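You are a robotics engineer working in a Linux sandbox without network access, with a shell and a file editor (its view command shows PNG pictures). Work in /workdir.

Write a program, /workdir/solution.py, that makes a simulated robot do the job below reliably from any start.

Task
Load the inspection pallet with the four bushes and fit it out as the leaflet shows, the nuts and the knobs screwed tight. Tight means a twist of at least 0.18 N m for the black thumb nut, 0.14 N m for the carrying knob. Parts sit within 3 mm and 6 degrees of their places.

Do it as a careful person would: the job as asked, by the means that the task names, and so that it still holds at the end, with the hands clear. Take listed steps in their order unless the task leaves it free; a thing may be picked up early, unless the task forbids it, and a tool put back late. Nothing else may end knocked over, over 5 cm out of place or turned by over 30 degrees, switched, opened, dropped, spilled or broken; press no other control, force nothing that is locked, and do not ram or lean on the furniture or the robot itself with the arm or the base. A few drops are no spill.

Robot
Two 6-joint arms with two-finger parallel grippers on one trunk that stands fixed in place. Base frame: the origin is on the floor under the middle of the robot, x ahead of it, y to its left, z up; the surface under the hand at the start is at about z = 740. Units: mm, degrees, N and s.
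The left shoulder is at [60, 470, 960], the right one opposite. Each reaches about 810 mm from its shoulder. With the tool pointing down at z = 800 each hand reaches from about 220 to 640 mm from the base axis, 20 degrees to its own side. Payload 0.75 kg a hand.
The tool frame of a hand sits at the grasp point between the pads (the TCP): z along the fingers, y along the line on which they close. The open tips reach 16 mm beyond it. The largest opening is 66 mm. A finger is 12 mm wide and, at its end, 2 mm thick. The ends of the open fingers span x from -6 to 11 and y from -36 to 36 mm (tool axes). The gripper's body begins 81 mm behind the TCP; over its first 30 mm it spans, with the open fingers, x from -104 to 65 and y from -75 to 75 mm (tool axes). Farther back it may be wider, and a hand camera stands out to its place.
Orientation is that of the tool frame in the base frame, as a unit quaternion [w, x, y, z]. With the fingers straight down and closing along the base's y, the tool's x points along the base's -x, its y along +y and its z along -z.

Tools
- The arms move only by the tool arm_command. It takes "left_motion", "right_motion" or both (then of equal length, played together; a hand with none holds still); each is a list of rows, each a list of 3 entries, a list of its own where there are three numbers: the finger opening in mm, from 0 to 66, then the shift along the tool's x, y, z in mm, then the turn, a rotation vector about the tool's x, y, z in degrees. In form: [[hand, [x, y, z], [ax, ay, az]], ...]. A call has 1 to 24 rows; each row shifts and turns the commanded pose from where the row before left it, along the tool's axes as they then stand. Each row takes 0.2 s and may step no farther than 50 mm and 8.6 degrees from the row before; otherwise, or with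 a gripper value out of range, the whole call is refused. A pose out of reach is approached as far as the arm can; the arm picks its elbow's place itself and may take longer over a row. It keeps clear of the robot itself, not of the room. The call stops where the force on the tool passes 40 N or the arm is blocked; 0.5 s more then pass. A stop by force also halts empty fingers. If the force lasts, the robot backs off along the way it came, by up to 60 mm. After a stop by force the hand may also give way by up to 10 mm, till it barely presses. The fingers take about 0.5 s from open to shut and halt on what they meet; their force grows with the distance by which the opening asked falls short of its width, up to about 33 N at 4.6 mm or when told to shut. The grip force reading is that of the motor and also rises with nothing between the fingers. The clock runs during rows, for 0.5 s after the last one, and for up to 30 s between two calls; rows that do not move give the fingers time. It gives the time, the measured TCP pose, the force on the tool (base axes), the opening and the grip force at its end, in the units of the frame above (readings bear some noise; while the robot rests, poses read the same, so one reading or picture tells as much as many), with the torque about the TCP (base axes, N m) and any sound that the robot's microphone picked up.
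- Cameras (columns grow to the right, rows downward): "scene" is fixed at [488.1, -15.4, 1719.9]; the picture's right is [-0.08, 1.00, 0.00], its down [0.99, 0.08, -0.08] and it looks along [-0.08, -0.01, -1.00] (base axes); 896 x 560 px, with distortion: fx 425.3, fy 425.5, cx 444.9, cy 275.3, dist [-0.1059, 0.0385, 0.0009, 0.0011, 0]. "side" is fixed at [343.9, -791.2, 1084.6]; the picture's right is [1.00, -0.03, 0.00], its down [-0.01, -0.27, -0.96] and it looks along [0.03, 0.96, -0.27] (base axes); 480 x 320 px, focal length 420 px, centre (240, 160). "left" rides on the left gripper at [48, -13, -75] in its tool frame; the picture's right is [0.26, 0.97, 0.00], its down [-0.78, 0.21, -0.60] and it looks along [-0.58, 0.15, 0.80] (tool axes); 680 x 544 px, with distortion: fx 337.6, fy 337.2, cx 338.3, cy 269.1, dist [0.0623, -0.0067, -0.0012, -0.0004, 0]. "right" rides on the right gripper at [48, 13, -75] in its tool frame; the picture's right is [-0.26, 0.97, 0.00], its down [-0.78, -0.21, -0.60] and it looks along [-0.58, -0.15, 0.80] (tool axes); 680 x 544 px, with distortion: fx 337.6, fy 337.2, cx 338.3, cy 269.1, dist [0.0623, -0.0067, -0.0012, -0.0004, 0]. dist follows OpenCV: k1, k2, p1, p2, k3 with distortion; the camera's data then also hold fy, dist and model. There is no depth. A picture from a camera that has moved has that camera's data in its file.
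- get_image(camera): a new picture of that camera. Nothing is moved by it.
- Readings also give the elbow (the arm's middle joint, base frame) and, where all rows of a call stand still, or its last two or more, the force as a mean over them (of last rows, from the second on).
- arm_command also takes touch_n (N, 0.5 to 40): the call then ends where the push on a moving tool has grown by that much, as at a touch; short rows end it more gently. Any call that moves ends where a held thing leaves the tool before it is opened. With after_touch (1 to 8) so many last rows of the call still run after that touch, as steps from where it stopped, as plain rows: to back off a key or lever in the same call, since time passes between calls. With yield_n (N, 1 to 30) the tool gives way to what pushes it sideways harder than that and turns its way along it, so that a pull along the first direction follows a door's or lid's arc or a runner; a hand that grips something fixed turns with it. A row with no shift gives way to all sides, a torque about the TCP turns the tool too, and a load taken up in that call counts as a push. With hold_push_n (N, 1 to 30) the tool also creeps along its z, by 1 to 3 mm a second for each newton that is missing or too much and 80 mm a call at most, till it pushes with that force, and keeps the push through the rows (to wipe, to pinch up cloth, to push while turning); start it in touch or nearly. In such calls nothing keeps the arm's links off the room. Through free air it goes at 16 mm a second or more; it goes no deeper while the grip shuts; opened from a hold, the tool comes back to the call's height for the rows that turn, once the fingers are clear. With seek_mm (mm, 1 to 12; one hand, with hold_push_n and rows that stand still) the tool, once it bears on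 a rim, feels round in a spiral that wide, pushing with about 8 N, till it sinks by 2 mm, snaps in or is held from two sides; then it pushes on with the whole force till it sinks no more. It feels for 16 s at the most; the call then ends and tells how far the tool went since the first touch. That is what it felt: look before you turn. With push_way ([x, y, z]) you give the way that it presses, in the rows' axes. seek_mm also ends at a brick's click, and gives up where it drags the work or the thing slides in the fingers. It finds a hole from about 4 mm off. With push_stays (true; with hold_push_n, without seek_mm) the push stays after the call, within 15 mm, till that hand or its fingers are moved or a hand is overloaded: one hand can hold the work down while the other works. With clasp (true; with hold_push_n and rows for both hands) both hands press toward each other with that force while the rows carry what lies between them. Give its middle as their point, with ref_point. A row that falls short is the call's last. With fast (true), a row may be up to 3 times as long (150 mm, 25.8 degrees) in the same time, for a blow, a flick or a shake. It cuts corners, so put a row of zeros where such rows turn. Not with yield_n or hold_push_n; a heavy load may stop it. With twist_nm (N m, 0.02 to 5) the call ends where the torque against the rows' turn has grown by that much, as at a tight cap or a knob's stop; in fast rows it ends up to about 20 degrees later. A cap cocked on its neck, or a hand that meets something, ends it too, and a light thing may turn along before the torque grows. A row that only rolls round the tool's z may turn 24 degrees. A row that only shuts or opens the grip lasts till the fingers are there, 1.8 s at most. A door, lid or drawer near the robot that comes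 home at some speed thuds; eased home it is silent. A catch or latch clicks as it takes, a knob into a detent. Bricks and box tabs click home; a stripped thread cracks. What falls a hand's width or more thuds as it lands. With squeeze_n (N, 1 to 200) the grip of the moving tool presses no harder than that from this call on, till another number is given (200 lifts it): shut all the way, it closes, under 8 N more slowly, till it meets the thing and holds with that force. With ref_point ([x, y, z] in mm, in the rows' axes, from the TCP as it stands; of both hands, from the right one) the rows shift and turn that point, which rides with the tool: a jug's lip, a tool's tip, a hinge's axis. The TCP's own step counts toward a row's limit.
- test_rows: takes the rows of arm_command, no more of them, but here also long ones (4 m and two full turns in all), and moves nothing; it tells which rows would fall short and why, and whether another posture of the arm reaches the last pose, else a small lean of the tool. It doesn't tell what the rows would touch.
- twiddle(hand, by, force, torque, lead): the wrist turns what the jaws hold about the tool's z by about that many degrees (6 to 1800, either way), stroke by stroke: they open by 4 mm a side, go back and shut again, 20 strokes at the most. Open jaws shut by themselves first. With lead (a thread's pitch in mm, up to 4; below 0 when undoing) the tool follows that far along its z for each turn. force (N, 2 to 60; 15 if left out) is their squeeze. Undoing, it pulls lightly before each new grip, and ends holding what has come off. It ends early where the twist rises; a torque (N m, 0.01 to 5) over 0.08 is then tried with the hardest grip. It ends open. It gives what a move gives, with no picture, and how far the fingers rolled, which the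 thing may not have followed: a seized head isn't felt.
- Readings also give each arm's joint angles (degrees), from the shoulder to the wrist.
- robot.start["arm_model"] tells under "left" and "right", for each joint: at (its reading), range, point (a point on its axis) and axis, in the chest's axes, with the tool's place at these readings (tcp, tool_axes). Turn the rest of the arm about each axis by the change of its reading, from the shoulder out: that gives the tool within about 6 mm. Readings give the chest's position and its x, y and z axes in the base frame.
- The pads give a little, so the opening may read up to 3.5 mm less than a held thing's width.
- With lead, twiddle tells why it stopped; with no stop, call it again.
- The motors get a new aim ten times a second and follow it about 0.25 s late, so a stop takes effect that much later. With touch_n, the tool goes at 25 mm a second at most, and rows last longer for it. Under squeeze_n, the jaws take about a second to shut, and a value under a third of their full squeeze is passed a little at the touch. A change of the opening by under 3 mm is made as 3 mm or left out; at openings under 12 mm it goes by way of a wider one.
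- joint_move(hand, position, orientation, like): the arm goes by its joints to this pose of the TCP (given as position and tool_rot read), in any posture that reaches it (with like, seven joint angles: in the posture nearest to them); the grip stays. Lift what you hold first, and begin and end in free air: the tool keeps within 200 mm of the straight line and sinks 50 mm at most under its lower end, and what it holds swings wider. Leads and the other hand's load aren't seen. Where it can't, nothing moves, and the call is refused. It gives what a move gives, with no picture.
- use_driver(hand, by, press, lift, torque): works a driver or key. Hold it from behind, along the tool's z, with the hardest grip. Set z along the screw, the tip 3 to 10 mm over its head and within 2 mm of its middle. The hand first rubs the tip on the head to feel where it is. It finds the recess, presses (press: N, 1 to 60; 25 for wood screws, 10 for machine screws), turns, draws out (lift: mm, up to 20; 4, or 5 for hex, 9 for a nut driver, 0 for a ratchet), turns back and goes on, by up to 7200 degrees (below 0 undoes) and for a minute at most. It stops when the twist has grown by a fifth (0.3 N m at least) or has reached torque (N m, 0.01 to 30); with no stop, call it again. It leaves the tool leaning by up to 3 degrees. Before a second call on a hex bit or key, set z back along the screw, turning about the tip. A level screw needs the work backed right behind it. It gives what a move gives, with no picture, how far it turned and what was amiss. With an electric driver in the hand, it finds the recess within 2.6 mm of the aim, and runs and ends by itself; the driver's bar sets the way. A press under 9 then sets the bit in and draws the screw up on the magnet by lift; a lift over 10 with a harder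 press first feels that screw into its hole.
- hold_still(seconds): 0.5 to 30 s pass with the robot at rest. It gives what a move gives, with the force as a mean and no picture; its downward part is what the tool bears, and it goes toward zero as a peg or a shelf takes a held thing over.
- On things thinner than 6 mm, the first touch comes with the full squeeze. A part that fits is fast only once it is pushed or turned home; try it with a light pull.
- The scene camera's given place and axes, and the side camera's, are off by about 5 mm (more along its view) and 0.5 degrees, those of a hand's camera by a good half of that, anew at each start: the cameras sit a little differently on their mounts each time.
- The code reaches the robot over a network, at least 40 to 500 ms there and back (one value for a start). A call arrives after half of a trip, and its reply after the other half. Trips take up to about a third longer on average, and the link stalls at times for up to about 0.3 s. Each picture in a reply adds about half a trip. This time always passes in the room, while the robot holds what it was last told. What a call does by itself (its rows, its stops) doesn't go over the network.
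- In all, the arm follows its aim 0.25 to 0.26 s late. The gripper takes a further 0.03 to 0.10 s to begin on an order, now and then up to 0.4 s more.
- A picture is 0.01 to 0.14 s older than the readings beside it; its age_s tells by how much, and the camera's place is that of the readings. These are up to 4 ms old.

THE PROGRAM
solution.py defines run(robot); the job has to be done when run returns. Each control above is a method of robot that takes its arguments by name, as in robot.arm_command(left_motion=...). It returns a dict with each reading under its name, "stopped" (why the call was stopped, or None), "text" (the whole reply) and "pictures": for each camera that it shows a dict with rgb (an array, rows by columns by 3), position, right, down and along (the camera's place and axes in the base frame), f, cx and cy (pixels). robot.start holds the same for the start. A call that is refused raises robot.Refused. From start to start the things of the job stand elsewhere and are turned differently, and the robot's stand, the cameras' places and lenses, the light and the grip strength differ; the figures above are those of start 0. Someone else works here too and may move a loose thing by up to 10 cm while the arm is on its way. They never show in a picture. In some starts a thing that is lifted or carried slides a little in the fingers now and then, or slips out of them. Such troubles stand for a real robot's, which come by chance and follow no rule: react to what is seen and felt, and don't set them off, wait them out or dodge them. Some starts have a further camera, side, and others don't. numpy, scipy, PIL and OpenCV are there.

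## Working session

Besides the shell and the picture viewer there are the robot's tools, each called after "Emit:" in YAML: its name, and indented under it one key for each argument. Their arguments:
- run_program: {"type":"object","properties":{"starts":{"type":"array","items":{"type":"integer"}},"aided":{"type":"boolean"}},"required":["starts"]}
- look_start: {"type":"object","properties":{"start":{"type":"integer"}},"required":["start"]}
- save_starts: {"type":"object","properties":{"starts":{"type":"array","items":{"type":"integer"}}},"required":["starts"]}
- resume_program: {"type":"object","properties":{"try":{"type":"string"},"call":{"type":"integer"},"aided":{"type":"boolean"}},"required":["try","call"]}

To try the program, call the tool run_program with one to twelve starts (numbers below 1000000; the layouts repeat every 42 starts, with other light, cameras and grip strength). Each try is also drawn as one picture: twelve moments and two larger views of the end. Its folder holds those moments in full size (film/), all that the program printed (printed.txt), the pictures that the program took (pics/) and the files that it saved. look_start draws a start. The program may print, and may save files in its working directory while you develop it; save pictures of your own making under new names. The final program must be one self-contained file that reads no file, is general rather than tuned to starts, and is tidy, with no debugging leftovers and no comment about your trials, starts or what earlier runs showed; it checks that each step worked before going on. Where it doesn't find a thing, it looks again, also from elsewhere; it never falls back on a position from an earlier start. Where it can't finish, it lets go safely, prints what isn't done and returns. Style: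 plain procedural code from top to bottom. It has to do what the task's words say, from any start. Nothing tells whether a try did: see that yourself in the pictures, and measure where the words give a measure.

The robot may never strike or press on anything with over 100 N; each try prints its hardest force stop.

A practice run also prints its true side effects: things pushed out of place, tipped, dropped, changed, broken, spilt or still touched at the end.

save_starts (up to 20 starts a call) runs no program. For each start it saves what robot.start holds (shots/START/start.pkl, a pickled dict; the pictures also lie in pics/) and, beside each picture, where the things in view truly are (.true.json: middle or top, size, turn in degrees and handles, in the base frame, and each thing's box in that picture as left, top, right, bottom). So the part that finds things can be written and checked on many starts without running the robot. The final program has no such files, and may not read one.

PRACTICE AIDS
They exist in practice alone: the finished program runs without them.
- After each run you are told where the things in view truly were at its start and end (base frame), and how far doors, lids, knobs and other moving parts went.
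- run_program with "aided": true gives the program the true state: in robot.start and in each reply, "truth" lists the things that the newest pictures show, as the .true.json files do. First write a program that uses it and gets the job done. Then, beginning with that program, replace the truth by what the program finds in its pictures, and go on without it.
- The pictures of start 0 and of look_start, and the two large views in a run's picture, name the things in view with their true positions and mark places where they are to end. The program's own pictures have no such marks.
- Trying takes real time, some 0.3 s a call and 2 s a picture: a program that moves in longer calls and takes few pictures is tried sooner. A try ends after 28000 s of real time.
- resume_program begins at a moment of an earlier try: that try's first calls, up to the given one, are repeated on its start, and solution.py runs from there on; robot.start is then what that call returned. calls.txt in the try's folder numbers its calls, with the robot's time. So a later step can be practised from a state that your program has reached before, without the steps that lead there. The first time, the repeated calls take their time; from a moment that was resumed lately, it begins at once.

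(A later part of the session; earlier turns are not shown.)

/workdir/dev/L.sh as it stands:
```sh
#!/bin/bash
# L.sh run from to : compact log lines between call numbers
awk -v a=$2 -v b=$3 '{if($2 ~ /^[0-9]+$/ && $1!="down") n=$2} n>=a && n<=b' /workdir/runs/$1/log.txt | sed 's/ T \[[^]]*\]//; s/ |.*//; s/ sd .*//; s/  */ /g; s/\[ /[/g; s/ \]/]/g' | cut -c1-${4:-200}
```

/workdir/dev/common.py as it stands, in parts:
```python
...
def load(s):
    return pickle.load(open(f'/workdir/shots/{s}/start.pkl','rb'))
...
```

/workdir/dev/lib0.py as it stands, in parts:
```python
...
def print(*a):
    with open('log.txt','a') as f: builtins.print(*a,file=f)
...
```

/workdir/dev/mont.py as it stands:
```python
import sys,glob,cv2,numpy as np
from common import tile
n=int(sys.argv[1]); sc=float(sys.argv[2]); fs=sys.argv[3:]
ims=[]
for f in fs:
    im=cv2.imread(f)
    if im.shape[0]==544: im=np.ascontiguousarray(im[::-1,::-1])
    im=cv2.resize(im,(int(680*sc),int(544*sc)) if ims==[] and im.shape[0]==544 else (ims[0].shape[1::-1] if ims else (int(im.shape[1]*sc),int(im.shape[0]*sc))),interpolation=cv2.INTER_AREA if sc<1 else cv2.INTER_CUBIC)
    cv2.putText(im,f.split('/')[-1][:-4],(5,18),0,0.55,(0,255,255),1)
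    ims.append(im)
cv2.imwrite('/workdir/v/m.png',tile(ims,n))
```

Emit:
run_program:
  starts: [2,14,13]
  aided: true

```text
start 2: the program ran to its end; ended at 1497 s after 801 calls; force stops 1, the hardest at 45 N; side effects: ip nut0 is still touched; picture: runs/024_start2/film.png
truly, at the start (base frame, mm): inspection pallet middle [452.0, -228.0, 777.0], turned -88.0 degrees; blue mandrel middle [358.0, -396.0, 764.0], turned 90.0 degrees; turned bush middle [313.0, -208.0, 751.0], turned -64.0 degrees; blue mandrel middle [358.0, -450.0, 764.0], turned 90.0 degrees; turned bush middle [314.0, -119.0, 751.0], turned -17.0 degrees; blue mandrel middle [412.0, -396.0, 764.0], turned 90.0 degrees; turned bush middle [503.0, -64.0, 751.0], turned 93.0 degrees; blue mandrel middle [412.0, -450.0, 764.0], turned 90.0 degrees; turned bush middle [470.0, 22.0, 751.0], turned -118.0 degrees; datum ball middle [466.0, -396.0, 771.0], turned 90.0 degrees; datum ball middle [466.0, -450.0, 771.0], turned 90.0 degrees; datum ball middle [520.0, -396.0, 771.0], turned 90.0 degrees; bridge clamp middle [309.0, 30.0, 745.0], turned 60.0 degrees; bridge clamp middle [353.0, -41.0, 745.0], turned -139.0 degrees; black thumb nut middle [417.0, -56.0, 747.0], turned -21.0 degrees; carrying knob middle [372.0, -536.0, 760.0], turned -126.0 degrees
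truly, at the end (base frame, mm): inspection pallet middle [450.0, -227.0, 777.0], turned -87.0 degrees; blue mandrel middle [358.0, -396.0, 764.0], turned 90.0 degrees; turned bush middle [413.0, -187.0, 780.0], turned -71.0 degrees; blue mandrel middle [358.0, -450.0, 764.0], turned 90.0 degrees; turned bush middle [484.0, -182.0, 780.0], turned -36.0 degrees; blue mandrel middle [483.0, -183.0, 765.0], turned 114.0 degrees; turned bush middle [503.0, -64.0, 751.0], turned 93.0 degrees; blue mandrel middle [412.0, -187.0, 765.0], turned 105.0 degrees; turned bush middle [470.0, 22.0, 751.0], turned -118.0 degrees; datum ball middle [466.0, -396.0, 771.0], turned 90.0 degrees; datum ball middle [466.0, -450.0, 771.0], turned 90.0 degrees; datum ball middle [520.0, -396.0, 771.0], turned 90.0 degrees; bridge clamp middle [447.0, -186.0, 796.0], turned 94.0 degrees; bridge clamp middle [353.0, -41.0, 745.0], turned -139.0 degrees; black thumb nut middle [447.0, -185.0, 808.0], turned -67.0 degrees; carrying knob middle [372.0, -536.0, 760.0], turned -126.0 degrees
the right arm was stopped: stopped in row 6 (right hand): the force on the tool passed its limit at 45 N (the readings are from after the stop); the commanded pose is now the measured one

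start 14: the program ran to its end; ended at 1494 s after 776 calls; force stops 0; side effects: none; picture: runs/024_start14/film.png
truly, at the start (base frame, mm): inspection pallet middle [462.0, 78.0, 777.0], turned -84.0 degrees; blue mandrel middle [358.0, -96.0, 764.0], turned 90.0 degrees; turned bush middle [320.0, 315.0, 751.0], turned -111.0 degrees; blue mandrel middle [358.0, -150.0, 764.0], turned 90.0 degrees; turned bush middle [484.0, 315.0, 751.0], turned -94.0 degrees; blue mandrel middle [412.0, -96.0, 764.0], turned 90.0 degrees; turned bush middle [455.0, 247.0, 751.0], turned 16.0 degrees; blue mandrel middle [412.0, -150.0, 764.0], turned 90.0 degrees; turned bush middle [561.0, 298.0, 751.0], turned 179.0 degrees; datum ball middle [466.0, -96.0, 771.0], turned 90.0 degrees; datum ball middle [466.0, -150.0, 771.0], turned 90.0 degrees; datum ball middle [520.0, -96.0, 771.0], turned 90.0 degrees; bridge clamp middle [303.0, -68.0, 745.0], turned 4.0 degrees; bridge clamp middle [301.0, 222.0, 745.0], turned -60.0 degrees; black thumb nut middle [277.0, 90.0, 747.0], turned -112.0 degrees; carrying knob middle [358.0, -222.0, 760.0], turned 50.0 degrees
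truly, at the end (base frame, mm): inspection pallet middle [481.0, 67.0, 777.0], turned -86.0 degrees; blue mandrel middle [443.0, 107.0, 765.0], turned 144.0 degrees; turned bush middle [320.0, 315.0, 751.0], turned -111.0 degrees; blue mandrel middle [358.0, -148.0, 764.0], turned 90.0 degrees; turned bush middle [484.0, 315.0, 751.0], turned -94.0 degrees; blue mandrel middle [514.0, 112.0, 765.0], turned 144.0 degrees; turned bush middle [443.0, 108.0, 780.0], turned 20.0 degrees; blue mandrel middle [412.0, -149.0, 764.0], turned 90.0 degrees; turned bush middle [513.0, 112.0, 780.0], turned 161.0 degrees; datum ball middle [466.0, -95.0, 771.0], turned 89.0 degrees; datum ball middle [466.0, -149.0, 771.0], turned 90.0 degrees; datum ball middle [520.0, -96.0, 771.0], turned 89.0 degrees; bridge clamp middle [303.0, -68.0, 745.0], turned 4.0 degrees; bridge clamp middle [479.0, 110.0, 796.0], turned -86.0 degrees; black thumb nut middle [479.0, 109.0, 808.0], turned -92.0 degrees; carrying knob middle [358.0, -222.0, 760.0], turned 50.0 degrees

start 13: the program ran to its end; ended at 1353 s after 742 calls; force stops 0; side effects: none; picture: runs/024_start13/film.png
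truly, at the start (base frame, mm): inspection pallet middle [496.0, -84.0, 777.0], turned -86.0 degrees; blue mandrel middle [381.0, -252.0, 764.0], turned 85.0 degrees; turned bush middle [532.0, 136.0, 751.0], turned -83.0 degrees; blue mandrel middle [376.0, -305.0, 764.0], turned 85.0 degrees; turned bush middle [324.0, -31.0, 751.0], turned 164.0 degrees; blue mandrel middle [435.0, -256.0, 764.0], turned 85.0 degrees; turned bush middle [320.0, 92.0, 751.0], turned -39.0 degrees; blue mandrel middle [430.0, -310.0, 764.0], turned 85.0 degrees; turned bush middle [394.0, 111.0, 751.0], turned 82.0 degrees; datum ball middle [488.0, -260.0, 771.0], turned 85.0 degrees; datum ball middle [484.0, -314.0, 771.0], turned 85.0 degrees; datum ball middle [542.0, -264.0, 771.0], turned 85.0 degrees; bridge clamp middle [462.0, 87.0, 745.0], turned 40.0 degrees; bridge clamp middle [275.0, -174.0, 745.0], turned -129.0 degrees; black thumb nut middle [414.0, -423.0, 747.0], turned -119.0 degrees; carrying knob middle [291.0, -98.0, 760.0], turned 162.0 degrees
truly, at the end (base frame, mm): inspection pallet middle [464.0, -100.0, 777.0], turned -72.0 degrees; blue mandrel middle [381.0, -252.0, 764.0], turned 85.0 degrees; turned bush middle [532.0, 136.0, 751.0], turned -83.0 degrees; blue mandrel middle [376.0, -305.0, 764.0], turned 85.0 degrees; turned bush middle [418.0, -71.0, 780.0], turned 167.0 degrees; blue mandrel middle [485.0, -50.0, 766.0], turned 130.0 degrees; turned bush middle [485.0, -50.0, 780.0], turned -57.0 degrees; blue mandrel middle [417.0, -71.0, 765.0], turned 111.0 degrees; turned bush middle [394.0, 111.0, 751.0], turned 82.0 degrees; datum ball middle [488.0, -260.0, 771.0], turned 85.0 degrees; datum ball middle [484.0, -314.0, 771.0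], turned 85.0 degrees; datum ball middle [542.0, -264.0, 771.0], turned 85.0 degrees; bridge clamp middle [462.0, 87.0, 745.0], turned 40.0 degrees; bridge clamp middle [451.0, -61.0, 796.0], turned 102.0 degrees; black thumb nut middle [451.0, -60.0, 808.0], turned -42.0 degrees; carrying knob middle [291.0, -98.0, 760.0], turned 162.0 degrees
the fingers did not close on the nut
the right arm was stopped: stopped in row 2 (right hand): the held thing left the tool; the commanded pose is now the measured one
```

```bash
cd /workdir; for s in 2 14 13; do echo == $s; grep -h 'S put.*nut\|S X\|TROUB' runs/024_start$s/log.txt | sed 's/ T \[[^]]*\]//; s/stopped in row.*one/STOP/; s/ tilt [0-9]*//; s/TRUE \[[^]]*\]//; s/  */ /g; s/^S X //' | awk '/ back /{match($0,/yaw [-0-9]+/); b=substr($0,RSTART+4,RLENGTH-4); next} {print $0, "| from", b; b=""}' | cut -c1-160 | head -36; done
```

```text
== 2
S put 186 nut [0. 0. 0.] above 3.9 yaw 74 cl -90 pal 452 -228 -88 | from 
277 plain tw 0.01 [-0.4 0.3 7.7] F [ 6.4 4.6 -1. ] g 24.8/20 yaw 122 cl -90 pal 452 -229 -88 | from 
284 plain tw 0.14 [-0.4 -0.2 8.8] F [ 6.5 4.7 -0.5] g 25.1/20 yaw 66 cl -90 pal 452 -229 -88 | from 
292 plain tw 0.22 [-1.7 0.6 8.7] F [ 7.2 6.4 -3.9] g 24.8/20 yaw 43 cl -90 pal 452 -229 -88 | from 
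300 plain tw 0.14 [ 0. -0.2 8.7] F [ 7.8 5.8 -2.7] g 24.8/20 yaw 41 cl -90 pal 452 -229 -88 | from 
308 plain tw 0.15 [ 1.2 -0.9 8.7] F [ 5.7 2.4 -1. ] g 24.8/20 yaw 38 cl -89 pal 452 -229 -88 | from 
316 plain tw 0.11 [ 0.6 -0.5 9.2] F [ 2.1 1. -1. ] g 25.0/20 yaw 36 cl -89 pal 452 -229 -88 | from 
325 plain tw 0.13 [-0.6 -0.3 8. ] F [ 1.2 2.2 -3.8] g 25.0/20 yaw 34 cl -89 pal 452 -229 -88 | from 
334 (8.5, 0, 0, 3) tw 0.16 [ 0.7 -1.1 9.3] F [ 4.9 1.9 -2.7] g 25.0/20 yaw 33 cl -89 pal 452 -229 -88 | from 35
343 (6, 0, 0, 3) tw 0.18 [ 0.9 -1.1 5.7] F [ 4.2 1.4 -3.1] g 24.8/20 yaw 33 cl -89 pal 452 -229 -88 | from 35
353 (4.5, 0, 0, 3) tw 0.13 [-0.7 0.2 4.7] F [ 5.2 3.2 -4.4] g 24.8/20 yaw 32 cl -89 pal 452 -229 -88 | from 34
362 (11, 0, 0, 3) tw 0.15 [ 0.6 -1.1 10.4] F [ 4. 1.8 -2.2] g 24.8/20 yaw 31 cl -89 pal 452 -229 -88 | from 33
370 (14, 0, 0, 3) tw 0.02 [ 0.4 -0.8 15.7] F [ 6. 4.4 -0.7] g 24.8/19 yaw 32 cl -89 pal 452 -229 -88 | from 32
380 (8.5, 3.5, 0, 3) tw 0.36 [-8.6 5.2 8. ] F [ 4.8 7.3 -0.8] g 23.5/20 yaw 30 cl -89 pal 452 -229 -88 | from 34
trouble the right arm was stopped: STOP | from 34
405 (8.5, 0, 0, 8) tw -0.01 [ 5.5 -5.3 17.7] F [ 0.6 -0.4 -0.4] g 0.0/16 yaw 32 cl -89 pal 449 -228 -86 | from 32
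421 (8.5, 3, 0, 24) tw 0.01 [ 3. 0.5 17.3] F [ 3.7 2.1 -0.1] g 0.0/15 yaw 32 cl -89 pal 449 -228 -86 | from 32
439 (8.5, 0, 0, 1) tw -0.00 [ 1.3 -1.2 18.9] F [ 3.9 2. -2.5] g 0.0/14 yaw 32 cl -89 pal 449 -228 -86 | from 32
455 (8.5, 0, 16, 3) tw 0.01 [ 5. -4.6 18.3] F [-3.8 -2.9 1.2] g 0.0/14 yaw 32 cl -89 pal 449 -228 -86 | from 32
471 (8.5, 0, 32, 3) tw 0.04 [ 3.9 -4. 20.1] F [-3.2 -4. 1.2] g 0.0/16 yaw 33 cl -90 pal 449 -228 -86 | from 33
487 (5, 3, 0, 3) tw -0.00 [ 1.5 -4.4 18. ] F [-2.8 -2.7 -0.7] g 0.0/16 yaw 33 cl -90 pal 449 -228 -86 | from 33
503 (5, -3, 0, 3) tw 0.02 [ 3.7 -0.5 17.1] F [ 3.9 2.4 -1.3] g 0.0/14 yaw 33 cl -90 pal 449 -228 -86 | from 33
533 deep 0 tw 0.04 [ 5.2 -3.6 17.4] F [ 2. 1.3 -0.4] g 0.0/15 yaw 34 cl -90 pal 449 -228 -86 | from 
549 deep 0 tw 0.00 [ 5.9 -5.1 17.5] F [ 1.6 0.7 -0.1] g 0.0/16 yaw 35 cl -90 pal 449 -228 -86 | from 
565 deep 0 tw -0.04 [ 6.5 -3. 17.3] F [ 2. 1.1 -0.5] g 0.0/16 yaw 36 cl -90 pal 449 -228 -86 | from 
S TROUBLE 587 the right arm was stopped: STOP | from 
602 plain tw 0.19 [-3.2 1.8 6.6] F [ 4.7 3.3 -1.8] g 25.0/20 yaw 34 cl -90 pal 449 -228 -86 | from 
610 plain tw 0.13 [-3. 1.1 7.4] F [ 5.9 4.9 -1.3] g 24.6/20 yaw 32 cl -90 pal 449 -228 -86 | from 
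620 plain tw 0.14 [-0.9 0.1 7.1] F [ 2.3 1.7 -2.1] g 24.8/20 yaw 31 cl -89 pal 449 -228 -86 | from 
628 plain tw 0.15 [-1.3 0.7 8.7] F [ 4.8 4.4 -3.2] g 24.8/19 yaw 29 cl -89 pal 449 -227 -86 | from 
636 plain tw 0.16 [ 0.5 -0.6 8.4] F [ 4.2 3.9 -3.6] g 25.0/20 yaw 28 cl -89 pal 449 -227 -86 | from 
644 plain tw 0.15 [-1.6 0.5 7.6] F [ 5.4 5.3 -2.3] g 25.0/20 yaw 26 cl -89 pal 449 -227 -86 | from 
652 plain tw 0.14 [ 2.5 -1.9 9.3] F [ 1.8 0.4 -2. ] g 25.0/20 yaw 25 cl -89 pal 449 -227 -86 | from 
661 (8.5, 0, 0, 3) tw 0.13 [-0.3 -0.5 7.4] F [5.6 3.5 0.4] g 24.8/20 yaw 25 cl -90 pal 449 -227 -86 | from 26
670 (6, 0, 0, 3) tw 0.14 [-1.1 0.2 6.9] F [ 5.8 2.8 -2.9] g 24.8/20 yaw 24 cl -90 pal 449 -227 -86 | from 26
680 (4.5, 0, 0, 3) tw 0.12 [ 0.7 -1.4 3.8] F [ 5.9 3.2 -0.1] g 24.7/20 yaw 24 cl -90 pal 449 -227 -86 | from 25
== 14
S put 242 nut [0. 0. 0.] above 4.0 yaw 20 cl -90 pal 462 78 -84 | from 
329 plain tw 0.01 [-0. 0. 8.3] F [0.7 1. 3.6] g 25.0/22 yaw 65 cl -90 pal 462 79 -84 | from 
340 plain tw 0.11 [-0.1 0.2 7.7] F [-1.7 3.1 1.7] g 25.0/22 yaw 7 cl -90 pal 461 79 -84 | from 
349 plain tw 0.07 [ 0.4 -0.5 9.2] F [-3. 3.6 1. ] g 24.6/22 yaw -14 cl -90 pal 462 79 -84 | from 
357 plain tw 0.09 [ 1.1 -0.4 8.8] F [1.4 0.6 2.6] g 24.8/22 yaw -16 cl -89 pal 462 79 -84 | from 
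365 plain tw 0.13 [ 0.7 -0.5 9.5] F [-5.2 5.3 -0.1] g 25.0/22 yaw -19 cl -89 pal 461 79 -84 | from 
374 plain tw 0.13 [-0.3 0.3 7.9] F [-2.7 3. 1.4] g 25.0/22 yaw -21 cl -89 pal 461 79 -84 | from 
384 plain tw 0.12 [-0.4 0.4 9.1] F [-1.7 2.9 2.2] g 25.0/22 yaw -23 cl -89 pal 461 79 -84 | from 
393 (8.5, 0, 0, 3) tw 0.18 [ 0.3 -0.2 9.3] F [0.8 0. 2.7] g 25.0/22 yaw -24 cl -89 pal 461 80 -84 | from -22
402 (6, 0, 0, 3) tw 0.14 [ 1.1 -1.2 7.4] F [-2.3 2.1 1.8] g 25.0/22 yaw -24 cl -88 pal 461 80 -84 | from -22
414 (4.5, 0, 0, 3) tw 0.09 [ 0.3 -0.1 4.9] F [0.6 0.9 3.2] g 25.0/22 yaw -25 cl -88 pal 461 80 -84 | from -23
424 (11, 0, 0, 3) tw 0.15 [ 0.9 -0.4 12.2] F [-4.1 2.9 1.6] g 25.0/22 yaw -26 cl -88 pal 461 80 -84 | from -24
433 (14, 0, 0, 3) tw 0.13 [-0.5 -0. 13.3] F [-4.8 5.6 0. ] g 25.0/22 yaw -27 cl -88 pal 461 80 -84 | from -25
442 (8.5, 3.5, 0, 3) tw 0.10 [-10. 7. 8.5] F [-16.2 17. 8.6] g 10.1/22 yaw -32 cl -88 pal 466 77 -85 | from -26
trouble the left arm was stopped: STOP | from 
trouble the left arm was stopped: STOP | from 
474 (8.5, 0, 0, 8) tw 0.06 [-11.3 -0. 11.2] F [-10.4 8.7 4.4] g 0.0/16 yaw -26 cl -89 pal 483 70 -89 | from -26
490 (8.5, 3, 0, 24) tw 0.08 [-11.4 0.2 12.1] F [-0.3 -0.6 3.5] g 0.0/17 yaw -20 cl -88 pal 489 66 -91 | from -20
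508 (8.5, 0, 0, 1) tw 0.03 [-11.4 -8.6 11.7] F [-3.9 1.2 2.1] g 0.0/17 yaw 20 cl -89 pal 494 65 -92 | from 17
524 (8.5, 0, 16, 3) tw -0.01 [17.3 16.7 20.2] F [ 5.9 -6.2 -2.3] g 0.0/17 yaw 46 cl -89 pal 494 65 -92 | from 46
540 (8.5, 0, 32, 3) tw -0.06 [17. 18.8 13.5] F [ 5.3 -4.4 -3.6] g 0.0/15 yaw 40 cl -89 pal 494 65 -92 | from 40
556 (5, 3, 0, 3) tw -0.01 [10.5 15.5 4.5] F [ 6.2 -2.5 0.3] g 0.0/16 yaw -1 cl -89 pal 493 65 -92 | from -1
572 (5, -3, 0, 3) tw 0.01 [19.1 10.5 3.4] F [10.7 -2.3 5.4] g 0.0/16 yaw -13 cl -90 pal 493 65 -91 | from -13
602 deep 0 tw 0.03 [16.5 9.9 7.3] F [0.6 1.8 3.8] g 0.0/15 yaw -17 cl -89 pal 490 65 -90 | from 
618 deep 0 tw 0.03 [15.7 4.1 10.1] F [-1.9 4.5 2.7] g 0.0/15 yaw -17 cl -88 pal 482 67 -87 | from 
634 deep 0 tw 0.02 [ -7.2 -11.1 17. ] F [-5.7 6.9 5.7] g 0.0/18 yaw -12 cl -89 pal 481 68 -86 | from 
665 deep -4 tw 0.01 [ -7.2 -11.6 17.5] F [-6.7 6.6 6.7] g 0.0/16 yaw 16 cl -90 pal 481 68 -86 | from 
681 deep -4 tw -0.00 [ -4.4 -10.2 17.2] F [-4.8 3.8 4.2] g 0.0/17 yaw 48 cl -90 pal 481 68 -86 | from 
697 deep -4 tw 0.04 [-1.5 -5.6 17.6] F [-6.3 5.2 5.4] g 0.0/17 yaw 63 cl -90 pal 481 67 -86 | from 
728 twiddle tw 0.01 [-1.4 0. 17.6] F [-0.5 1.5 2.6] g 0.0/16 yaw 67 cl -90 pal 481 67 -86 | from 
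754 pressed tw -0.04 [ 0.8 0.4 17.3] F [ 2. -1. 13.6] g 18.5/2 yaw 97 cl -90 pal 481 67 -86 | from 
755 top 15 tw 0.04 [ 1.2 0.5 17.1] F [ 0.9 -0.7 18. ] g 17.6/0 yaw 44 cl -90 pal 481 67 -86 | from 
771 pressed tw -0.03 [-0.6 -1. 17.1] F [ 2.4 -1.3 17.9] g 18.3/0 yaw 44 cl -90 pal 481 67 -86 | from 
772 top 25 tw 0.13 [-1.2 0.3 16.4] F [ 3. -2.5 32.1] g 17.8/0 yaw -6 cl -90 pal 481 67 -86 | from 
== 13
S put 228 nut [0. 0. 0.] above 4.4 yaw 101 cl -90 pal 496 -84 -86 | from 
S TROUBLE 251 the fingers did not close on the nut | from 
S TROUBLE 343 the right arm was stopped: STOP | from 
399 plain tw 0.06 [-0.1 -0.7 7.5] F [ 6.6 6.7 -2.5] g 24.6/32 yaw 134 cl 84 pal 471 -94 -74 | from 
406 plain tw 0.16 [-1.7 0.3 8.3] F [ 7.8 8.4 -1.1] g 24.6/32 yaw 82 cl 84 pal 471 -94 -74 | from 
415 plain tw 0.20 [-3.4 1.2 9.1] F [ 8.8 10.3 0.6] g 24.8/32 yaw 61 cl 84 pal 471 -94 -74 | from 
425 plain tw 0.23 [-1.8 -0.1 8.8] F [ 7.7 9.5 -2.5] g 24.8/32 yaw 59 cl 84 pal 471 -94 -74 | from 
434 plain tw 0.28 [-1.6 0. 9. ] F [ 8.9 10.8 -0.9] g 24.8/32 yaw 56 cl 84 pal 471 -94 -74 | from 
445 plain tw 0.24 [-0.2 -0.7 7.6] F [ 5.9 5.7 -1.3] g 24.8/32 yaw 54 cl 84 pal 471 -94 -74 | from 
452 plain tw 0.23 [-0.5 -0.1 9.7] F [-0.6 0. -4. ] g 24.8/32 yaw 53 cl 84 pal 471 -94 -74 | from 
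463 (8.5, 0, 0, 3) tw 0.22 [ 0.4 -0.5 7.1] F [ 1.4 -0.2 -6.5] g 24.8/32 yaw 52 cl 84 pal 471 -94 -74 | from 54
472 (6, 0, 0, 3) tw 0.23 [ 1.6 -1.8 6.4] F [ 3.4 3.2 -2.6] g 24.8/32 yaw 51 cl 84 pal 471 -94 -74 | from 53
483 (4.5, 0, 0, 3) tw 0.28 [ 1.8 -1.4 6.4] F [ 1.6 1. -3.8] g 24.8/32 yaw 50 cl 84 pal 471 -93 -74 | from 52
492 (11, 0, 0, 3) tw 0.32 [ 4. -3.3 12.3] F [10.6 9.5 0.2] g 24.8/32 yaw 50 cl 84 pal 471 -93 -74 | from 52
500 (14, 0, 0, 3) tw 0.26 [ 4.7 -4. 14.7] F [ 4.7 1.6 -0.8] g 24.6/32 yaw 49 cl 84 pal 471 -93 -74 | from 51
508 (8.5, 3.5, 0, 3) tw 0.58 [-8.6 4.8 8.5] F [ 7.7 9.3 -0.4] g 23.5/32 yaw 31 cl 84 pal 471 -93 -74 | from 50
519 (8.5, -3.5, 0, 3) tw 0.18 [ 8.2 -7. 4.9] F [12. 9.4 0.1] g 22.7/32 yaw 31 cl 84 pal 471 -93 -74 | from 31
530 (8.5, 0, 0, 8) tw 0.24 [ 0.1 -0.5 8.3] F [ 0.3 1. -7. ] g 24.6/32 yaw 31 cl 84 pal 471 -93 -74 | from 31
540 (8.5, 3, 0, 24) tw 0.28 [-0.7 0.4 8. ] F [9.3 6.8 2. ] g 24.6/32 yaw 32 cl 84 pal 471 -93 -74 | from 32
551 (8.5, 0, 0, 1) tw 0.14 [-1. -0.4 10.8] F [-7.6 -5.9 -7.7] g 24.6/32 yaw 31 cl 84 pal 470 -94 -74 | from 32
563 (8.5, 0, 16, 3) tw 0.15 [-4.9 3. 10.2] F [-6.8 -8.2 -0.4] g 24.6/32 yaw 31 cl 84 pal 470 -94 -74 | from 32
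574 (8.5, 0, 32, 3) tw 0.23 [-4.6 3.1 10.6] F [-9.2 -9.1 3. ] g 24.6/32 yaw 31 cl 84 pal 470 -94 -74 | from 32
582 (5, 3, 0, 3) tw 0.18 [-9.8 6.6 4.8] F [ 5.7 8.7 -7.5] g 22.4/32 yaw 31 cl 84 pal 470 -94 -74 | from 32
593 (5, -3, 0, 3) tw 0.00 [ 8.3 -8.2 7.4] F [9. 5.6 0.8] g 21.3/32 yaw 31 cl 83 pal 470 -94 -73 | from 31
609 deep 0 tw 0.64 [ 0.7 -0.5 -2.2] F [10.7 10.8 -1.3] g 23.2/32 yaw 22 cl 84 pal 470 -94 -73 | from 
618 deep 0 tw 0.21 [-0. -0.4 0.2] F [8.7 8.6 0.3] g 24.6/32 yaw 22 cl 84 pal 470 -94 -73 | from 
627 deep 0 tw 0.21 [ 0.2 -0.6 0.6] F [ 4.3 3.5 -3.1] g 24.6/33 yaw 22 cl 84 pal 470 -94 -73 | from 
645 deep -4 tw 0.55 [-0.7 -0.2 -4.7] F [ 7.7 6.7 -4.7] g 22.4/32 yaw 20 cl 84 pal 470 -94 -73 | from 
658 deep -4 tw 0.42 [-3.2 0.1 -6.2] F [10.5 11.1 0.4] g 22.1/32 yaw 18 cl 84 pal 470 -94 -73 | from 
674 deep -4 tw 0.35 [-4.2 0.2 -8.2] F [8.4 9.6 1.2] g 21.6/32 yaw 17 cl 84 pal 470 -94 -73 | from 
702 twiddle tw -0.03 [ 5.3 12. 11.2] F [-6. -6. 0.1] g 0.0/25 yaw 30 cl 84 pal 464 -100 -72 | from 
726 pressed tw -0.02 [ 1.1 0.2 17.5] F [0.5 1. 8.8] g 17.8/0 yaw 31 cl 84 pal 464 -100 -72 | from 
727 top 15 tw 0.09 [-4.1 3.4 17.5] F [-2.6 -1.1 18.7] g 17.0/0 yaw 31 cl 84 pal 464 -100 -72 | from 
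737 pressed tw 0.02 [ 1.3 0.4 17.6] F [ 4.2 3.3 14.9] g 17.8/0 yaw 31 cl 84 pal 464 -100 -72 | from 
738 top 25 tw 0.15 [-4.7 1.4 17.2] F [-4.1 -5.4 31.7] g 16.2/0 yaw 30 cl 84 pal 464 -100 -72 | from 
```

```bash
cd /workdir; grep -h 'S strokes' runs/024_start*/log.txt; bash dev/L.sh 024_start13 233 252 170 | grep -v 'fit \|S  \| part ' | cut -c1-150; echo ...; bash dev/L.sh 024_start13 325 344 170 | grep -v 'fit \|S  \| part ' | cut -c1-150
```

```text
S strokes right 24 150.0
S strokes right 4 295.0
S strokes right 4 295.0
S strokes left 0 295.0
S strokes right 0 295.0
S strokes right 0 295.0
 push 233 r [492.5 -37.9 804.5] miss [-0.15 -0.3 -0.06] rot 0.6 F [-6.8 -7.5 -2.4] g 25.1/32
 grip 234 39.1 F [5.4 4.9 -0.7] g 38.9/0
 go 235 r [489.8 -37. 836.9] miss [4.73 10.21 14.08] rot 3.7 F [-2.8 -3.7 -8.7] g 38.9/0
 pallet False moved [0. 0. 0. -0. 0. 0.] point [-31.43 -6.98 61.79]
S done 236 nut False [0. 0. 6.] TRUE [3.9 -0.3 18.] yaw 13 tilt 6 cl 79 pal 496 -87 -86
S strokes right 24 150.0
 go 237 r [483.6 -49. 837.4] miss [10.93 2.09 13.4] rot 3.3 F [-3.6 -0.9 -8.8] g 39.7/2
 go 239 r [491.4 -36.2 841.] miss [-2.95 0.82 1.72] rot 0.8 F [1.3 1.1 -0.7] g 38.9/0
 pallet False moved [0. 0. 0. -0. -0. 0.] point [-41. 2.9 78.28]
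 go 241 r [491.4 -36.2 821.8] miss [-6.49 2.03 -1.35] rot 1.2 F [-1.4 -1.8 -0.5] g 38.6/0
 pallet False moved [0. 0. 0. -0. 0. -0.] point [-39.56 6.34 62.1]
S regrip 242 above 5.8 [0. 0. 5.75]
 go 243 r [491.4 -36.2 816.8] miss [-6.39 2.96 -6.93] rot 0.9 F [-8.1 -6.8 -1.1] g 38.9/0
 go 244 r [491.4 -36.2 816.8] miss [-8.72 3.59 -2.72] rot 1.6 F [0.7 0. 1.8] g 40.2/0
 go 245 r [491.4 -36.2 816.8] miss [-9.14 5.89 -4.68] rot 1.3 F [3.8 0.9 5.1] g 41.0/0
 go 246 r [491.4 -36.2 816.8] miss [-9.66 7.29 0.93] rot 1.2 F [8.7 3.2 1.2] g 41.0/0
 go 247 r [491.4 -36.2 816.8] miss [-9.53 6.81 -2.78] rot 1.2 F [-6.5 -6.6 -0.3] g 40.8/0
 go 248 r [491.4 -36.2 816.8] miss [-9.27 4.05 -1.25] rot 1.4 F [14.8 6. 3.] g 40.5/0
 go 249 r [491.4 -36.2 816.8] miss [-4.81 1.9 -7.65] rot 0.8 F [-8.4 -8.3 0.9] g 41.0/0
 go 250 r [491.4 -36.2 816.8] miss [-5.07 0.75 -6.88] rot 1.3 F [-1.5 -1.9 2.3] g 40.2/0
 grip 251 0 F [-8.1 -5.8 0.5] g 0.0/23
S TROUBLE 251 the fingers did not close on the nut
 grip 252 14.0 F [-7. -4.7 0.8] g 14.0/0
...
 grip 325 0 F [-0.8 -1.1 0.9] g 24.6/32
 push 326 r [467.1 -45.9 816.3] miss [1.11 2.83 0.31] rot 0.4 F [-5.4 -6.2 -0.8] g 24.6/32
S run 326 1045 tw -0.02 F [-5.4 -6.2 -0.8] g 24.6/32 TRUE [-0.2 0.2 3.] yaw 140 tilt 0 cl 84 pal 476 -92 -76
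 push 327 r [466. -48.8 816.] miss [2.97 -0.18 0.39] rot 0.5 F [-5.4 -6.2 -4.9] g 24.6/32
S run 327 1118 tw 0.03 F [-5.4 -6.2 -4.9] g 24.6/32 TRUE [-0.2 0.2 3.] yaw 66 tilt 0 cl 84 pal 476 -92 -76
 push 328 r [463. -48.6 815.6] miss [0.48 -3.21 -0.01] rot 0.7 F [7.5 7.6 1.3] g 24.6/32
S run 328 1191 tw 0.05 F [7.5 7.6 1.3] g 24.6/32 TRUE [-0.2 0.2 3.] yaw -7 tilt 0 cl 84 pal 476 -92 -76
 push 329 r [462.6 -45.4 815.6] miss [-2.31 -1.31 0.01] rot 0.6 F [-4.4 -4.5 -3.9] g 24.6/32
S run 329 1265 tw 0.03 F [-4.4 -4.5 -3.9] g 24.6/32 TRUE [-0.2 0.2 2.] yaw -81 tilt 0 cl 84 pal 476 -92 -76
 push 330 r [464.9 -44.1 815.6] miss [0. 0. 0.] rot 0.0 F [-9.5 -9.5 -3.8] g 24.6/32
 grip 331 38.6 F [-4.1 -4.5 -1.3] g 38.6/0
 go 333 r [463.7 -47. 817.2] miss [-2.33 -2.25 -1.07] rot 0.7 F [2.8 2.6 -2.2] g 38.6/0
 pallet True moved [0.4 -0.09 -0.05 0.01 -0.02 0.02] point [-43.22 2.71 57.26]
S regrip 334 above 2.5 [0.58 -0.02 2.85]
 go 335 r [464.3 -46.6 812.6] miss [-2.21 -1.87 -3.76] rot 0.7 F [3.1 2. 0.1] g 38.6/0
 go 336 r [464.3 -46.6 812.6] miss [-4.2 -3.61 -11.82] rot 1.3 F [-1. -1.4 1.2] g 38.6/0
 go 337 r [464.4 -46.6 812.6] miss [-2.62 -2.77 -3.39] rot 1.0 F [-3.9 -5.5 -1.4] g 38.6/0
 go 338 r [464.4 -46.6 812.6] miss [-4.33 -4.21 -10.01] rot 1.5 F [-7.9 -7.6 0.2] g 38.6/0
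 go 339 r [464.4 -46.6 812.6] miss [-2.39 -2.91 -2.59] rot 1.0 F [-5.5 -3.8 -1.4] g 38.6/0
 go 340 r [464.4 -46.6 812.6] miss [-1.76 -1.83 -0.85] rot 0.7 F [-3.9 -3. -2.9] g 38.6/0
 go 341 r [464.4 -46.6 812.6] miss [-3.24 -3.05 -8.21] rot 1.1 F [-6.7 -7.1 0.] g 38.6/0
 go 342 r [464.4 -46.6 812.6] miss [-2.73 -4.15 -6.78] rot 1.3 F [-6.6 -6.1 -0.4] g 38.6/0
 ! 343 arm_command stopped in row 2 (right hand): the held thing left the tool; the commanded pose is now the measured one ['stopped in row 2 (right h
S TROUBLE 343 the right arm was stopped: stopped in row 2 (right hand): the held thing left the tool; the commanded pose is now the measured one
 grip 344 14.0 F [1.8 2.4 -0.3] g 14.0/0
```

```bash
cd /workdir; cd runs/024_start13; ls o02[2-7]* o03[2-5]* | tr '\n' ' '; cd ../..; python3 dev/mont.py 3 0.7 runs/024_start13/o0228.jpg runs/024_start13/o0236.jpg runs/024_start13/o0240.jpg runs/024_start13/o0242.jpg runs/024_start13/o032[0-4].jpg runs/024_start13/o0334.jpg;  bash dev/L.sh 024_start13 226 233 200 | grep -v 'fit \|S  \| part ' | cut -c1-170
```

```text
o0228.jpg o0236.jpg o0240.jpg o0242.jpg o0259.jpg o0261.jpg o0264.jpg o0266.jpg o0334.jpg o0354.jpg o0356.jpg  held nut grip pt [0.99 -0.33 14.46] axis [-14.58 1.47] on pallet [-42.49 1.67 44.34] tilt 1.6
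 pallet True moved [0.2 -0.23 0.09 0.02 0.04 -0.] point [-42.29 1.44 44.43]
S put 228 nut [0. 0. 0.] above 4.4 TRUE [-0. 0.9 6.] yaw 101 tilt 0 cl -90 pal 496 -84 -86
 push 229 r [492.8 -35.8 805.4] miss [0.08 0.56 0.08] rot 0.5 F [1. 1.9 1.4] g 24.8/32
S first 229 89 F [1. 1.9 1.4] g 24.8/32 TRUE [-0. 0.9 6.] yaw 79 tilt 0 cl -90 pal 496 -84 -86
 push 230 r [492.7 -36.4 805.4] miss [-0.1 0.61 0.45] rot 0.5 F [0.7 1.8 5.5] g 24.8/31
S first 230 89 F [0.7 1.8 5.5] g 24.8/31 TRUE [-0. 0.9 6.] yaw 57 tilt 0 cl -90 pal 496 -84 -86
 push 231 r [492.8 -37. 804.9] miss [0.32 0.74 0.22] rot 0.7 F [-5.5 -6.5 3.5] g 24.8/32
S first 231 89 F [-5.5 -6.5 3.5] g 24.8/32 TRUE [-0. 0.9 6.] yaw 34 tilt 0 cl -90 pal 496 -84 -86
 push 232 r [492.5 -37.7 804.7] miss [-0.04 0.18 0.13] rot 0.6 F [-7.1 -8.7 1.3] g 25.1/32
S first 232 89 F [-7.1 -8.7 1.3] g 25.1/32 TRUE [-0. 0.9 6.] yaw 12 tilt 0 cl -90 pal 496 -84 -86
 push 233 r [492.5 -37.9 804.5] miss [-0.15 -0.3 -0.06] rot 0.6 F [-6.8 -7.5 -2.4] g 25.1/32[ WARN:0@0.033] global loadsave.cpp:275 findDecoder imread_('runs/024_start13/o032[0-4].jpg'): can't open/read file: check file path/integrity
Traceback (most recent call last):
  File "/workdir/dev/mont.py", line 7, in <module>
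    if im.shape[0]==544: im=np.ascontiguousarray(im[::-1,::-1])
       ^^^^^^^^
AttributeError: 'NoneType' object has no attribute 'shape'
```

View /workdir/v/m.png

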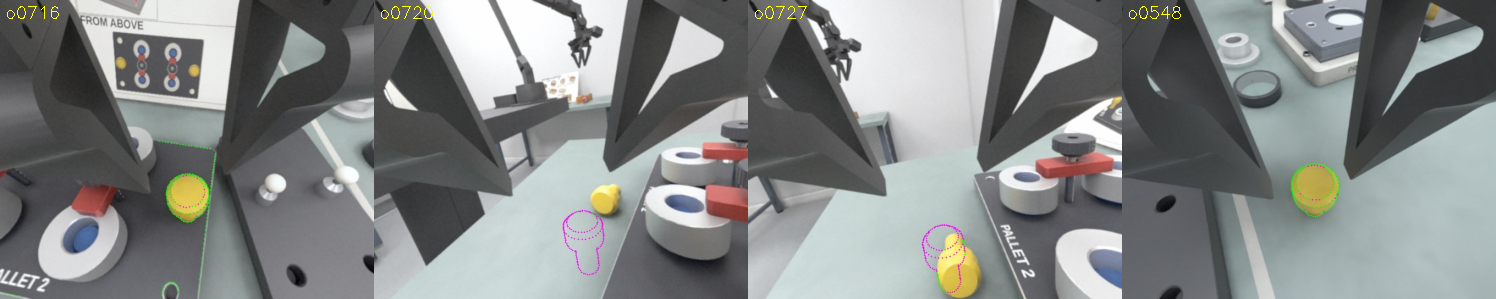

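```bash
cd /workdir; python3 dev/mont.py 3 0.7 runs/024_start13/o0228.jpg runs/024_start13/o0236.jpg runs/024_start13/o0240.jpg runs/024_start13/o0242.jpg runs/024_start13/o0266.jpg runs/024_start13/o0334.jpg
```

```text
(no output)
```

View /workdir/v/m.png

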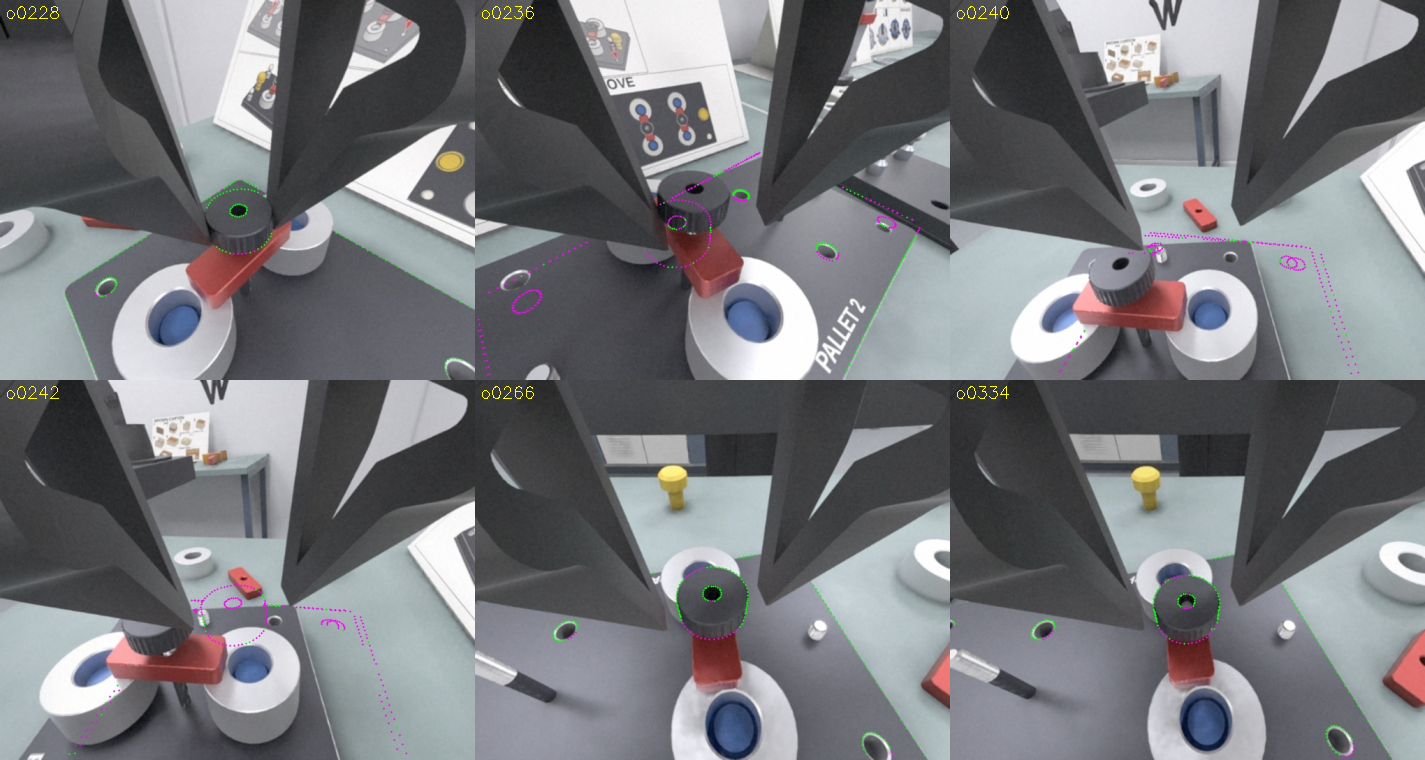

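```bash
cd /workdir; grep -h '^  go 33[3-9]\|^  go 34[0-9]\|^  push 23[0-3]\|^  go 23[5-9]\|^  go 26[5-9]\|grip 234\|grip 331' runs/024_start13/log.txt | sed 's/  */ /g' | cut -c1-220; python3 - <<'E'
import pickle,numpy as np
np.set_printoptions(precision=2,suppress=True,linewidth=200)
f=open('/workdir/runs/024_start13/moves.pkl','rb')
while 1:
    try:m=pickle.load(f)
    except EOFError:break
    if 333<=m['n']<=343: print(m['n'],'want',m['path'][-1]-m['begin'],'got',m['end']-m['begin'],'cmd-end',m['rest']-m['end'])
E
sed -n '334,345p' runs/024_start13/calls.txt | cut -c1-150
```

```text
 push 230 r [492.7 -36.4 805.4] miss [-0.1 0.61 0.45] rot 0.5 F [0.7 1.8 5.5] T [-0.1 -0.01 -0.02] g 24.8/31 | [-0.05 0.71 -0.67 0.12 0.47 0.12] 0.89 [46. 52. 52. -5. 64. 33.] 8
 push 231 r [492.8 -37. 804.9] miss [0.32 0.74 0.22] rot 0.7 F [-5.5 -6.5 3.5] T [ 0.06 -0.17 0.04] g 24.8/32 | [-0.05 0.71 -0.67 0.12 0.47 0.12] 0.89 [47. 57. 43. -9. 73. 57.] 8
 push 232 r [492.5 -37.7 804.7] miss [-0.04 0.18 0.13] rot 0.6 F [-7.1 -8.7 1.3] T [ 0.1 -0.2 -0.02] g 25.1/32 | [-0.05 0.71 -0.67 0.12 0.47 0.12] 0.89 [ 48. 67. 22. -11. 89. 77.] 8
 push 233 r [492.5 -37.9 804.5] miss [-0.15 -0.3 -0.06] rot 0.6 F [-6.8 -7.5 -2.4] T [ 0.24 -0.13 0.04] g 25.1/32 | [-0.05 0.71 -0.67 0.12 0.47 0.12] 0.89 [ 48. 69. 19. -11. 91. 77.] 1
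 grip 234 39.1 F [ 5.4 4.9 -0.7] T [-0.05 0.1 -0.07] g 38.9/0
 go 235 r [489.8 -37. 836.9] miss [ 4.73 10.21 14.08] rot 3.7 F [-2.8 -3.7 -8.7] T [-0.24 0.25 0.02] g 38.9/0 | [-0.13 0.89 -0.85 0.17 0.65 -0.06] 0.97 [ 48. 70. 15. -11. 97. 75.] 6
 go 237 r [483.6 -49. 837.4] miss [10.93 2.09 13.4 ] rot 3.3 F [-3.6 -0.9 -8.8] T [-0.24 0.18 -0.01] g 39.7/2 | [ 0. 1.06 -1.02 0.19 0.82 -0.22] 1.05 [ 48. 70. 15. -11. 100. 74.] 1
 go 239 r [491.4 -36.2 841. ] miss [-2.95 0.82 1.72] rot 0.8 F [ 1.3 1.1 -0.7] T [0.03 0.08 0.03] g 38.9/0 | [-0.04 1.24 -1.2 0.15 0.92 -0.05] 0.97 [ 35. 63. 29. 27. 86. -81.] 25
 go 265 r [464. -46.8 820.5] miss [ 0.54 -0.53 7.19] rot 0.5 F [ 6.8 6. -2.9] T [-0.01 0.03 -0.01] g 40.0/0 | [-0.41 1.5 -1.5 -0.09 0.86 0.24] 0.88 [ 44. 63. 31. 5. 91. -148.] 2
 go 267 r [464.1 -47.2 815.6] miss [-0.41 -1.76 0.83] rot 0.4 F [ 7.8 7.2 -0.8] T [-0.05 0.09 0.03] g 40.0/0 | [-0.39 1.55 -1.5 -0.09 0.82 0.21] 0.88 [ 44. 63. 30. 5. 91. -148.] 1
 go 268 r [464.1 -47.1 815.6] miss [-1.66 -2.47 -7.98] rot 0.8 F [-9. -7.6 0. ] T [ 0.14 -0.05 -0.01] g 40.0/0 | [-0.38 1.52 -1.5 -0.08 0.96 0.23] 0.88 [ 44. 63. 29. 5. 92. -148.] 1
 go 269 r [464. -47.2 815.6] miss [-1.43 -2.22 -6.48] rot 0.7 F [-7.2 -8.1 -1.2] T [ 0.1 -0.06 0.02] g 40.0/0 | [-0.37 1.53 -1.5 -0.1 1.11 0.17] 0.88 [ 44. 63. 29. 5. 92. -148.] 1
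 grip 331 38.6 F [-4.1 -4.5 -1.3] T [ 0.11 -0.06 0.02] g 38.6/0
 go 333 r [463.7 -47. 817.2] miss [-2.33 -2.25 -1.07] rot 0.7 F [ 2.8 2.6 -2.2] T [ 0.05 -0.09 -0.02] g 38.6/0 | [-0.1 1.9 -1.5 -0.23 1.3 0.2 ] 0.79 [ 44. 62. 31. 5. 90. -148.] 40
 go 335 r [464.3 -46.6 812.6] miss [-2.21 -1.87 -3.76] rot 0.7 F [3.1 2. 0.1] T [-0.04 0.07 0.02] g 38.6/0 | [-0.1 1.9 -1.5 -0.23 1.31 0.2 ] 0.79 [ 44. 62. 32. 5. 90. -148.] 1
 go 336 r [464.3 -46.6 812.6] miss [ -4.2 -3.61 -11.82] rot 1.3 F [-1. -1.4 1.2] T [-0.03 0.08 0.02] g 38.6/0 | [-0.1 1.88 -1.5 -0.26 1.49 0.22] 0.79 [ 44. 62. 30. 5. 90. -148.] 1
 go 337 r [464.4 -46.6 812.6] miss [-2.62 -2.77 -3.39] rot 1.0 F [-3.9 -5.5 -1.4] T [ 0.06 -0.06 -0.01] g 38.6/0 | [-0.14 1.9 -1.5 -0.16 1.46 0.23] 0.80 [ 44. 62. 32. 6. 89. -148.] 3
 go 338 r [464.4 -46.6 812.6] miss [ -4.33 -4.21 -10.01] rot 1.5 F [-7.9 -7.6 0.2] T [ 0.13 -0.05 0.03] g 38.6/0 | [-0.13 1.88 -1.5 -0.18 1.5 0.26] 0.80 [ 44. 62. 31. 6. 90. -148.] 1
 go 339 r [464.4 -46.6 812.6] miss [-2.39 -2.91 -2.59] rot 1.0 F [-5.5 -3.8 -1.4] T [ 0. -0.02 0.01] g 38.6/0 | [-0.1 1.9 -1.5 -0.26 1.43 0.26] 0.80 [ 44. 62. 32. 5. 89. -148.] 3
 go 340 r [464.4 -46.6 812.6] miss [-1.76 -1.83 -0.85] rot 0.7 F [-3.9 -3. -2.9] T [ 0.08 -0.05 -0.01] g 38.6/0 | [-0.09 1.9 -1.5 -0.26 1.32 0.27] 0.80 [ 44. 62. 32. 5. 89. -148.] 1
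 go 341 r [464.4 -46.6 812.6] miss [-3.24 -3.05 -8.21] rot 1.1 F [-6.7 -7.1 0. ] T [ 0.07 -0.06 -0.03] g 38.6/0 | [-0.09 1.89 -1.5 -0.28 1.43 0.27] 0.80 [ 44. 62. 31. 5. 90. -148.] 1
 go 342 r [464.4 -46.6 812.6] miss [-2.73 -4.15 -6.78] rot 1.3 F [-6.6 -6.1 -0.4] T [ 0.13 -0.04 -0.05] g 38.6/0 | [-0.11 1.89 -1.5 -0.16 1.47 0.3 ] 0.80 [ 44. 62. 31. 6. 90. -148.] 2
 go 345 r [465.6 -47. 891.7] miss [4.63 3.54 1.33] rot 1.2 F [-6.4 -7.1 -0.8] T [ 0.07 -0.07 0.01] g 14.0/0 | [-0.11 1.72 -1.32 -0.13 1.29 0.23] 0.72 [ 44. 60. 22. 6. 102. -148.] 5
333 want [  -1.24    0.26   -0.17    3.95    1.35 -296.09] got [  -1.13    0.93   -1.72    3.63    1.72 -295.7 ] cmd-end [ 0.01 -2.55  3.01  0.48 -1.58 -0.5 ]
335 want [ 0.01  0.    1.1   0.   -0.53 -0.02] got [-0.02  0.01  0.33 -0.01 -0.47  0.  ] cmd-end [ 0.12 -1.91  2.27  0.24 -1.36 -0.22]
336 want [ 0.03  0.    0.74  0.   -0.05  0.01] got [ 0.03 -0.07 -1.42 -0.13  0.85  0.1 ] cmd-end [ 0.1  -1.83  3.66  0.36 -2.21 -0.29]
337 want [-0.13 -0.04  2.38  0.47 -1.07 -0.53] got [-0.28  0.07  1.5   0.91 -1.19 -0.5 ] cmd-end [ 0.25 -2.    2.39 -0.18 -1.37 -0.25]
338 want [-0.01  0.    0.67  0.    0.29 -0.03] got [ 0.02 -0.08 -1.12 -0.09  0.66  0.1 ] cmd-end [ 0.11 -1.82  3.29  0.26 -1.83 -0.36]
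339 want [ 0.13 -0.03  2.01 -0.34 -0.54 -0.13] got [ 0.3   0.06  1.3  -0.7  -0.84 -0.1 ] cmd-end [-0.03 -1.97  2.21  0.54 -1.2  -0.29]
340 want [-0.03  0.    0.52 -0.    0.44 -0.04] got [-0.03 -0.02  0.37 -0.01 -0.07  0.  ] cmd-end [ 0.09 -1.88  1.65  0.27 -0.93 -0.3 ]
341 want [-0.    0.    0.19 -0.    0.48 -0.  ] got [ 0.01 -0.05 -1.33 -0.1   0.96  0.  ] cmd-end [ 0.08 -1.85  3.01  0.36 -1.8  -0.28]
342 want [-0.15 -0.03  1.67  0.46 -0.6  -0.03] got [-0.25  0.    0.29  1.02 -0.42  0.1 ] cmd-end [ 0.19 -1.92  2.88 -0.27 -1.61 -0.4 ]
334 595.9 s get_image
335 597.5 s arm_command
336 599.0 s arm_command
337 600.7 s arm_command
338 602.0 s arm_command
339 603.8 s arm_command
340 605.1 s arm_command
341 606.4 s arm_command
342 607.9 s arm_command
343 609.9 s arm_command
344 611.2 s arm_command
345 613.3 s arm_command
```

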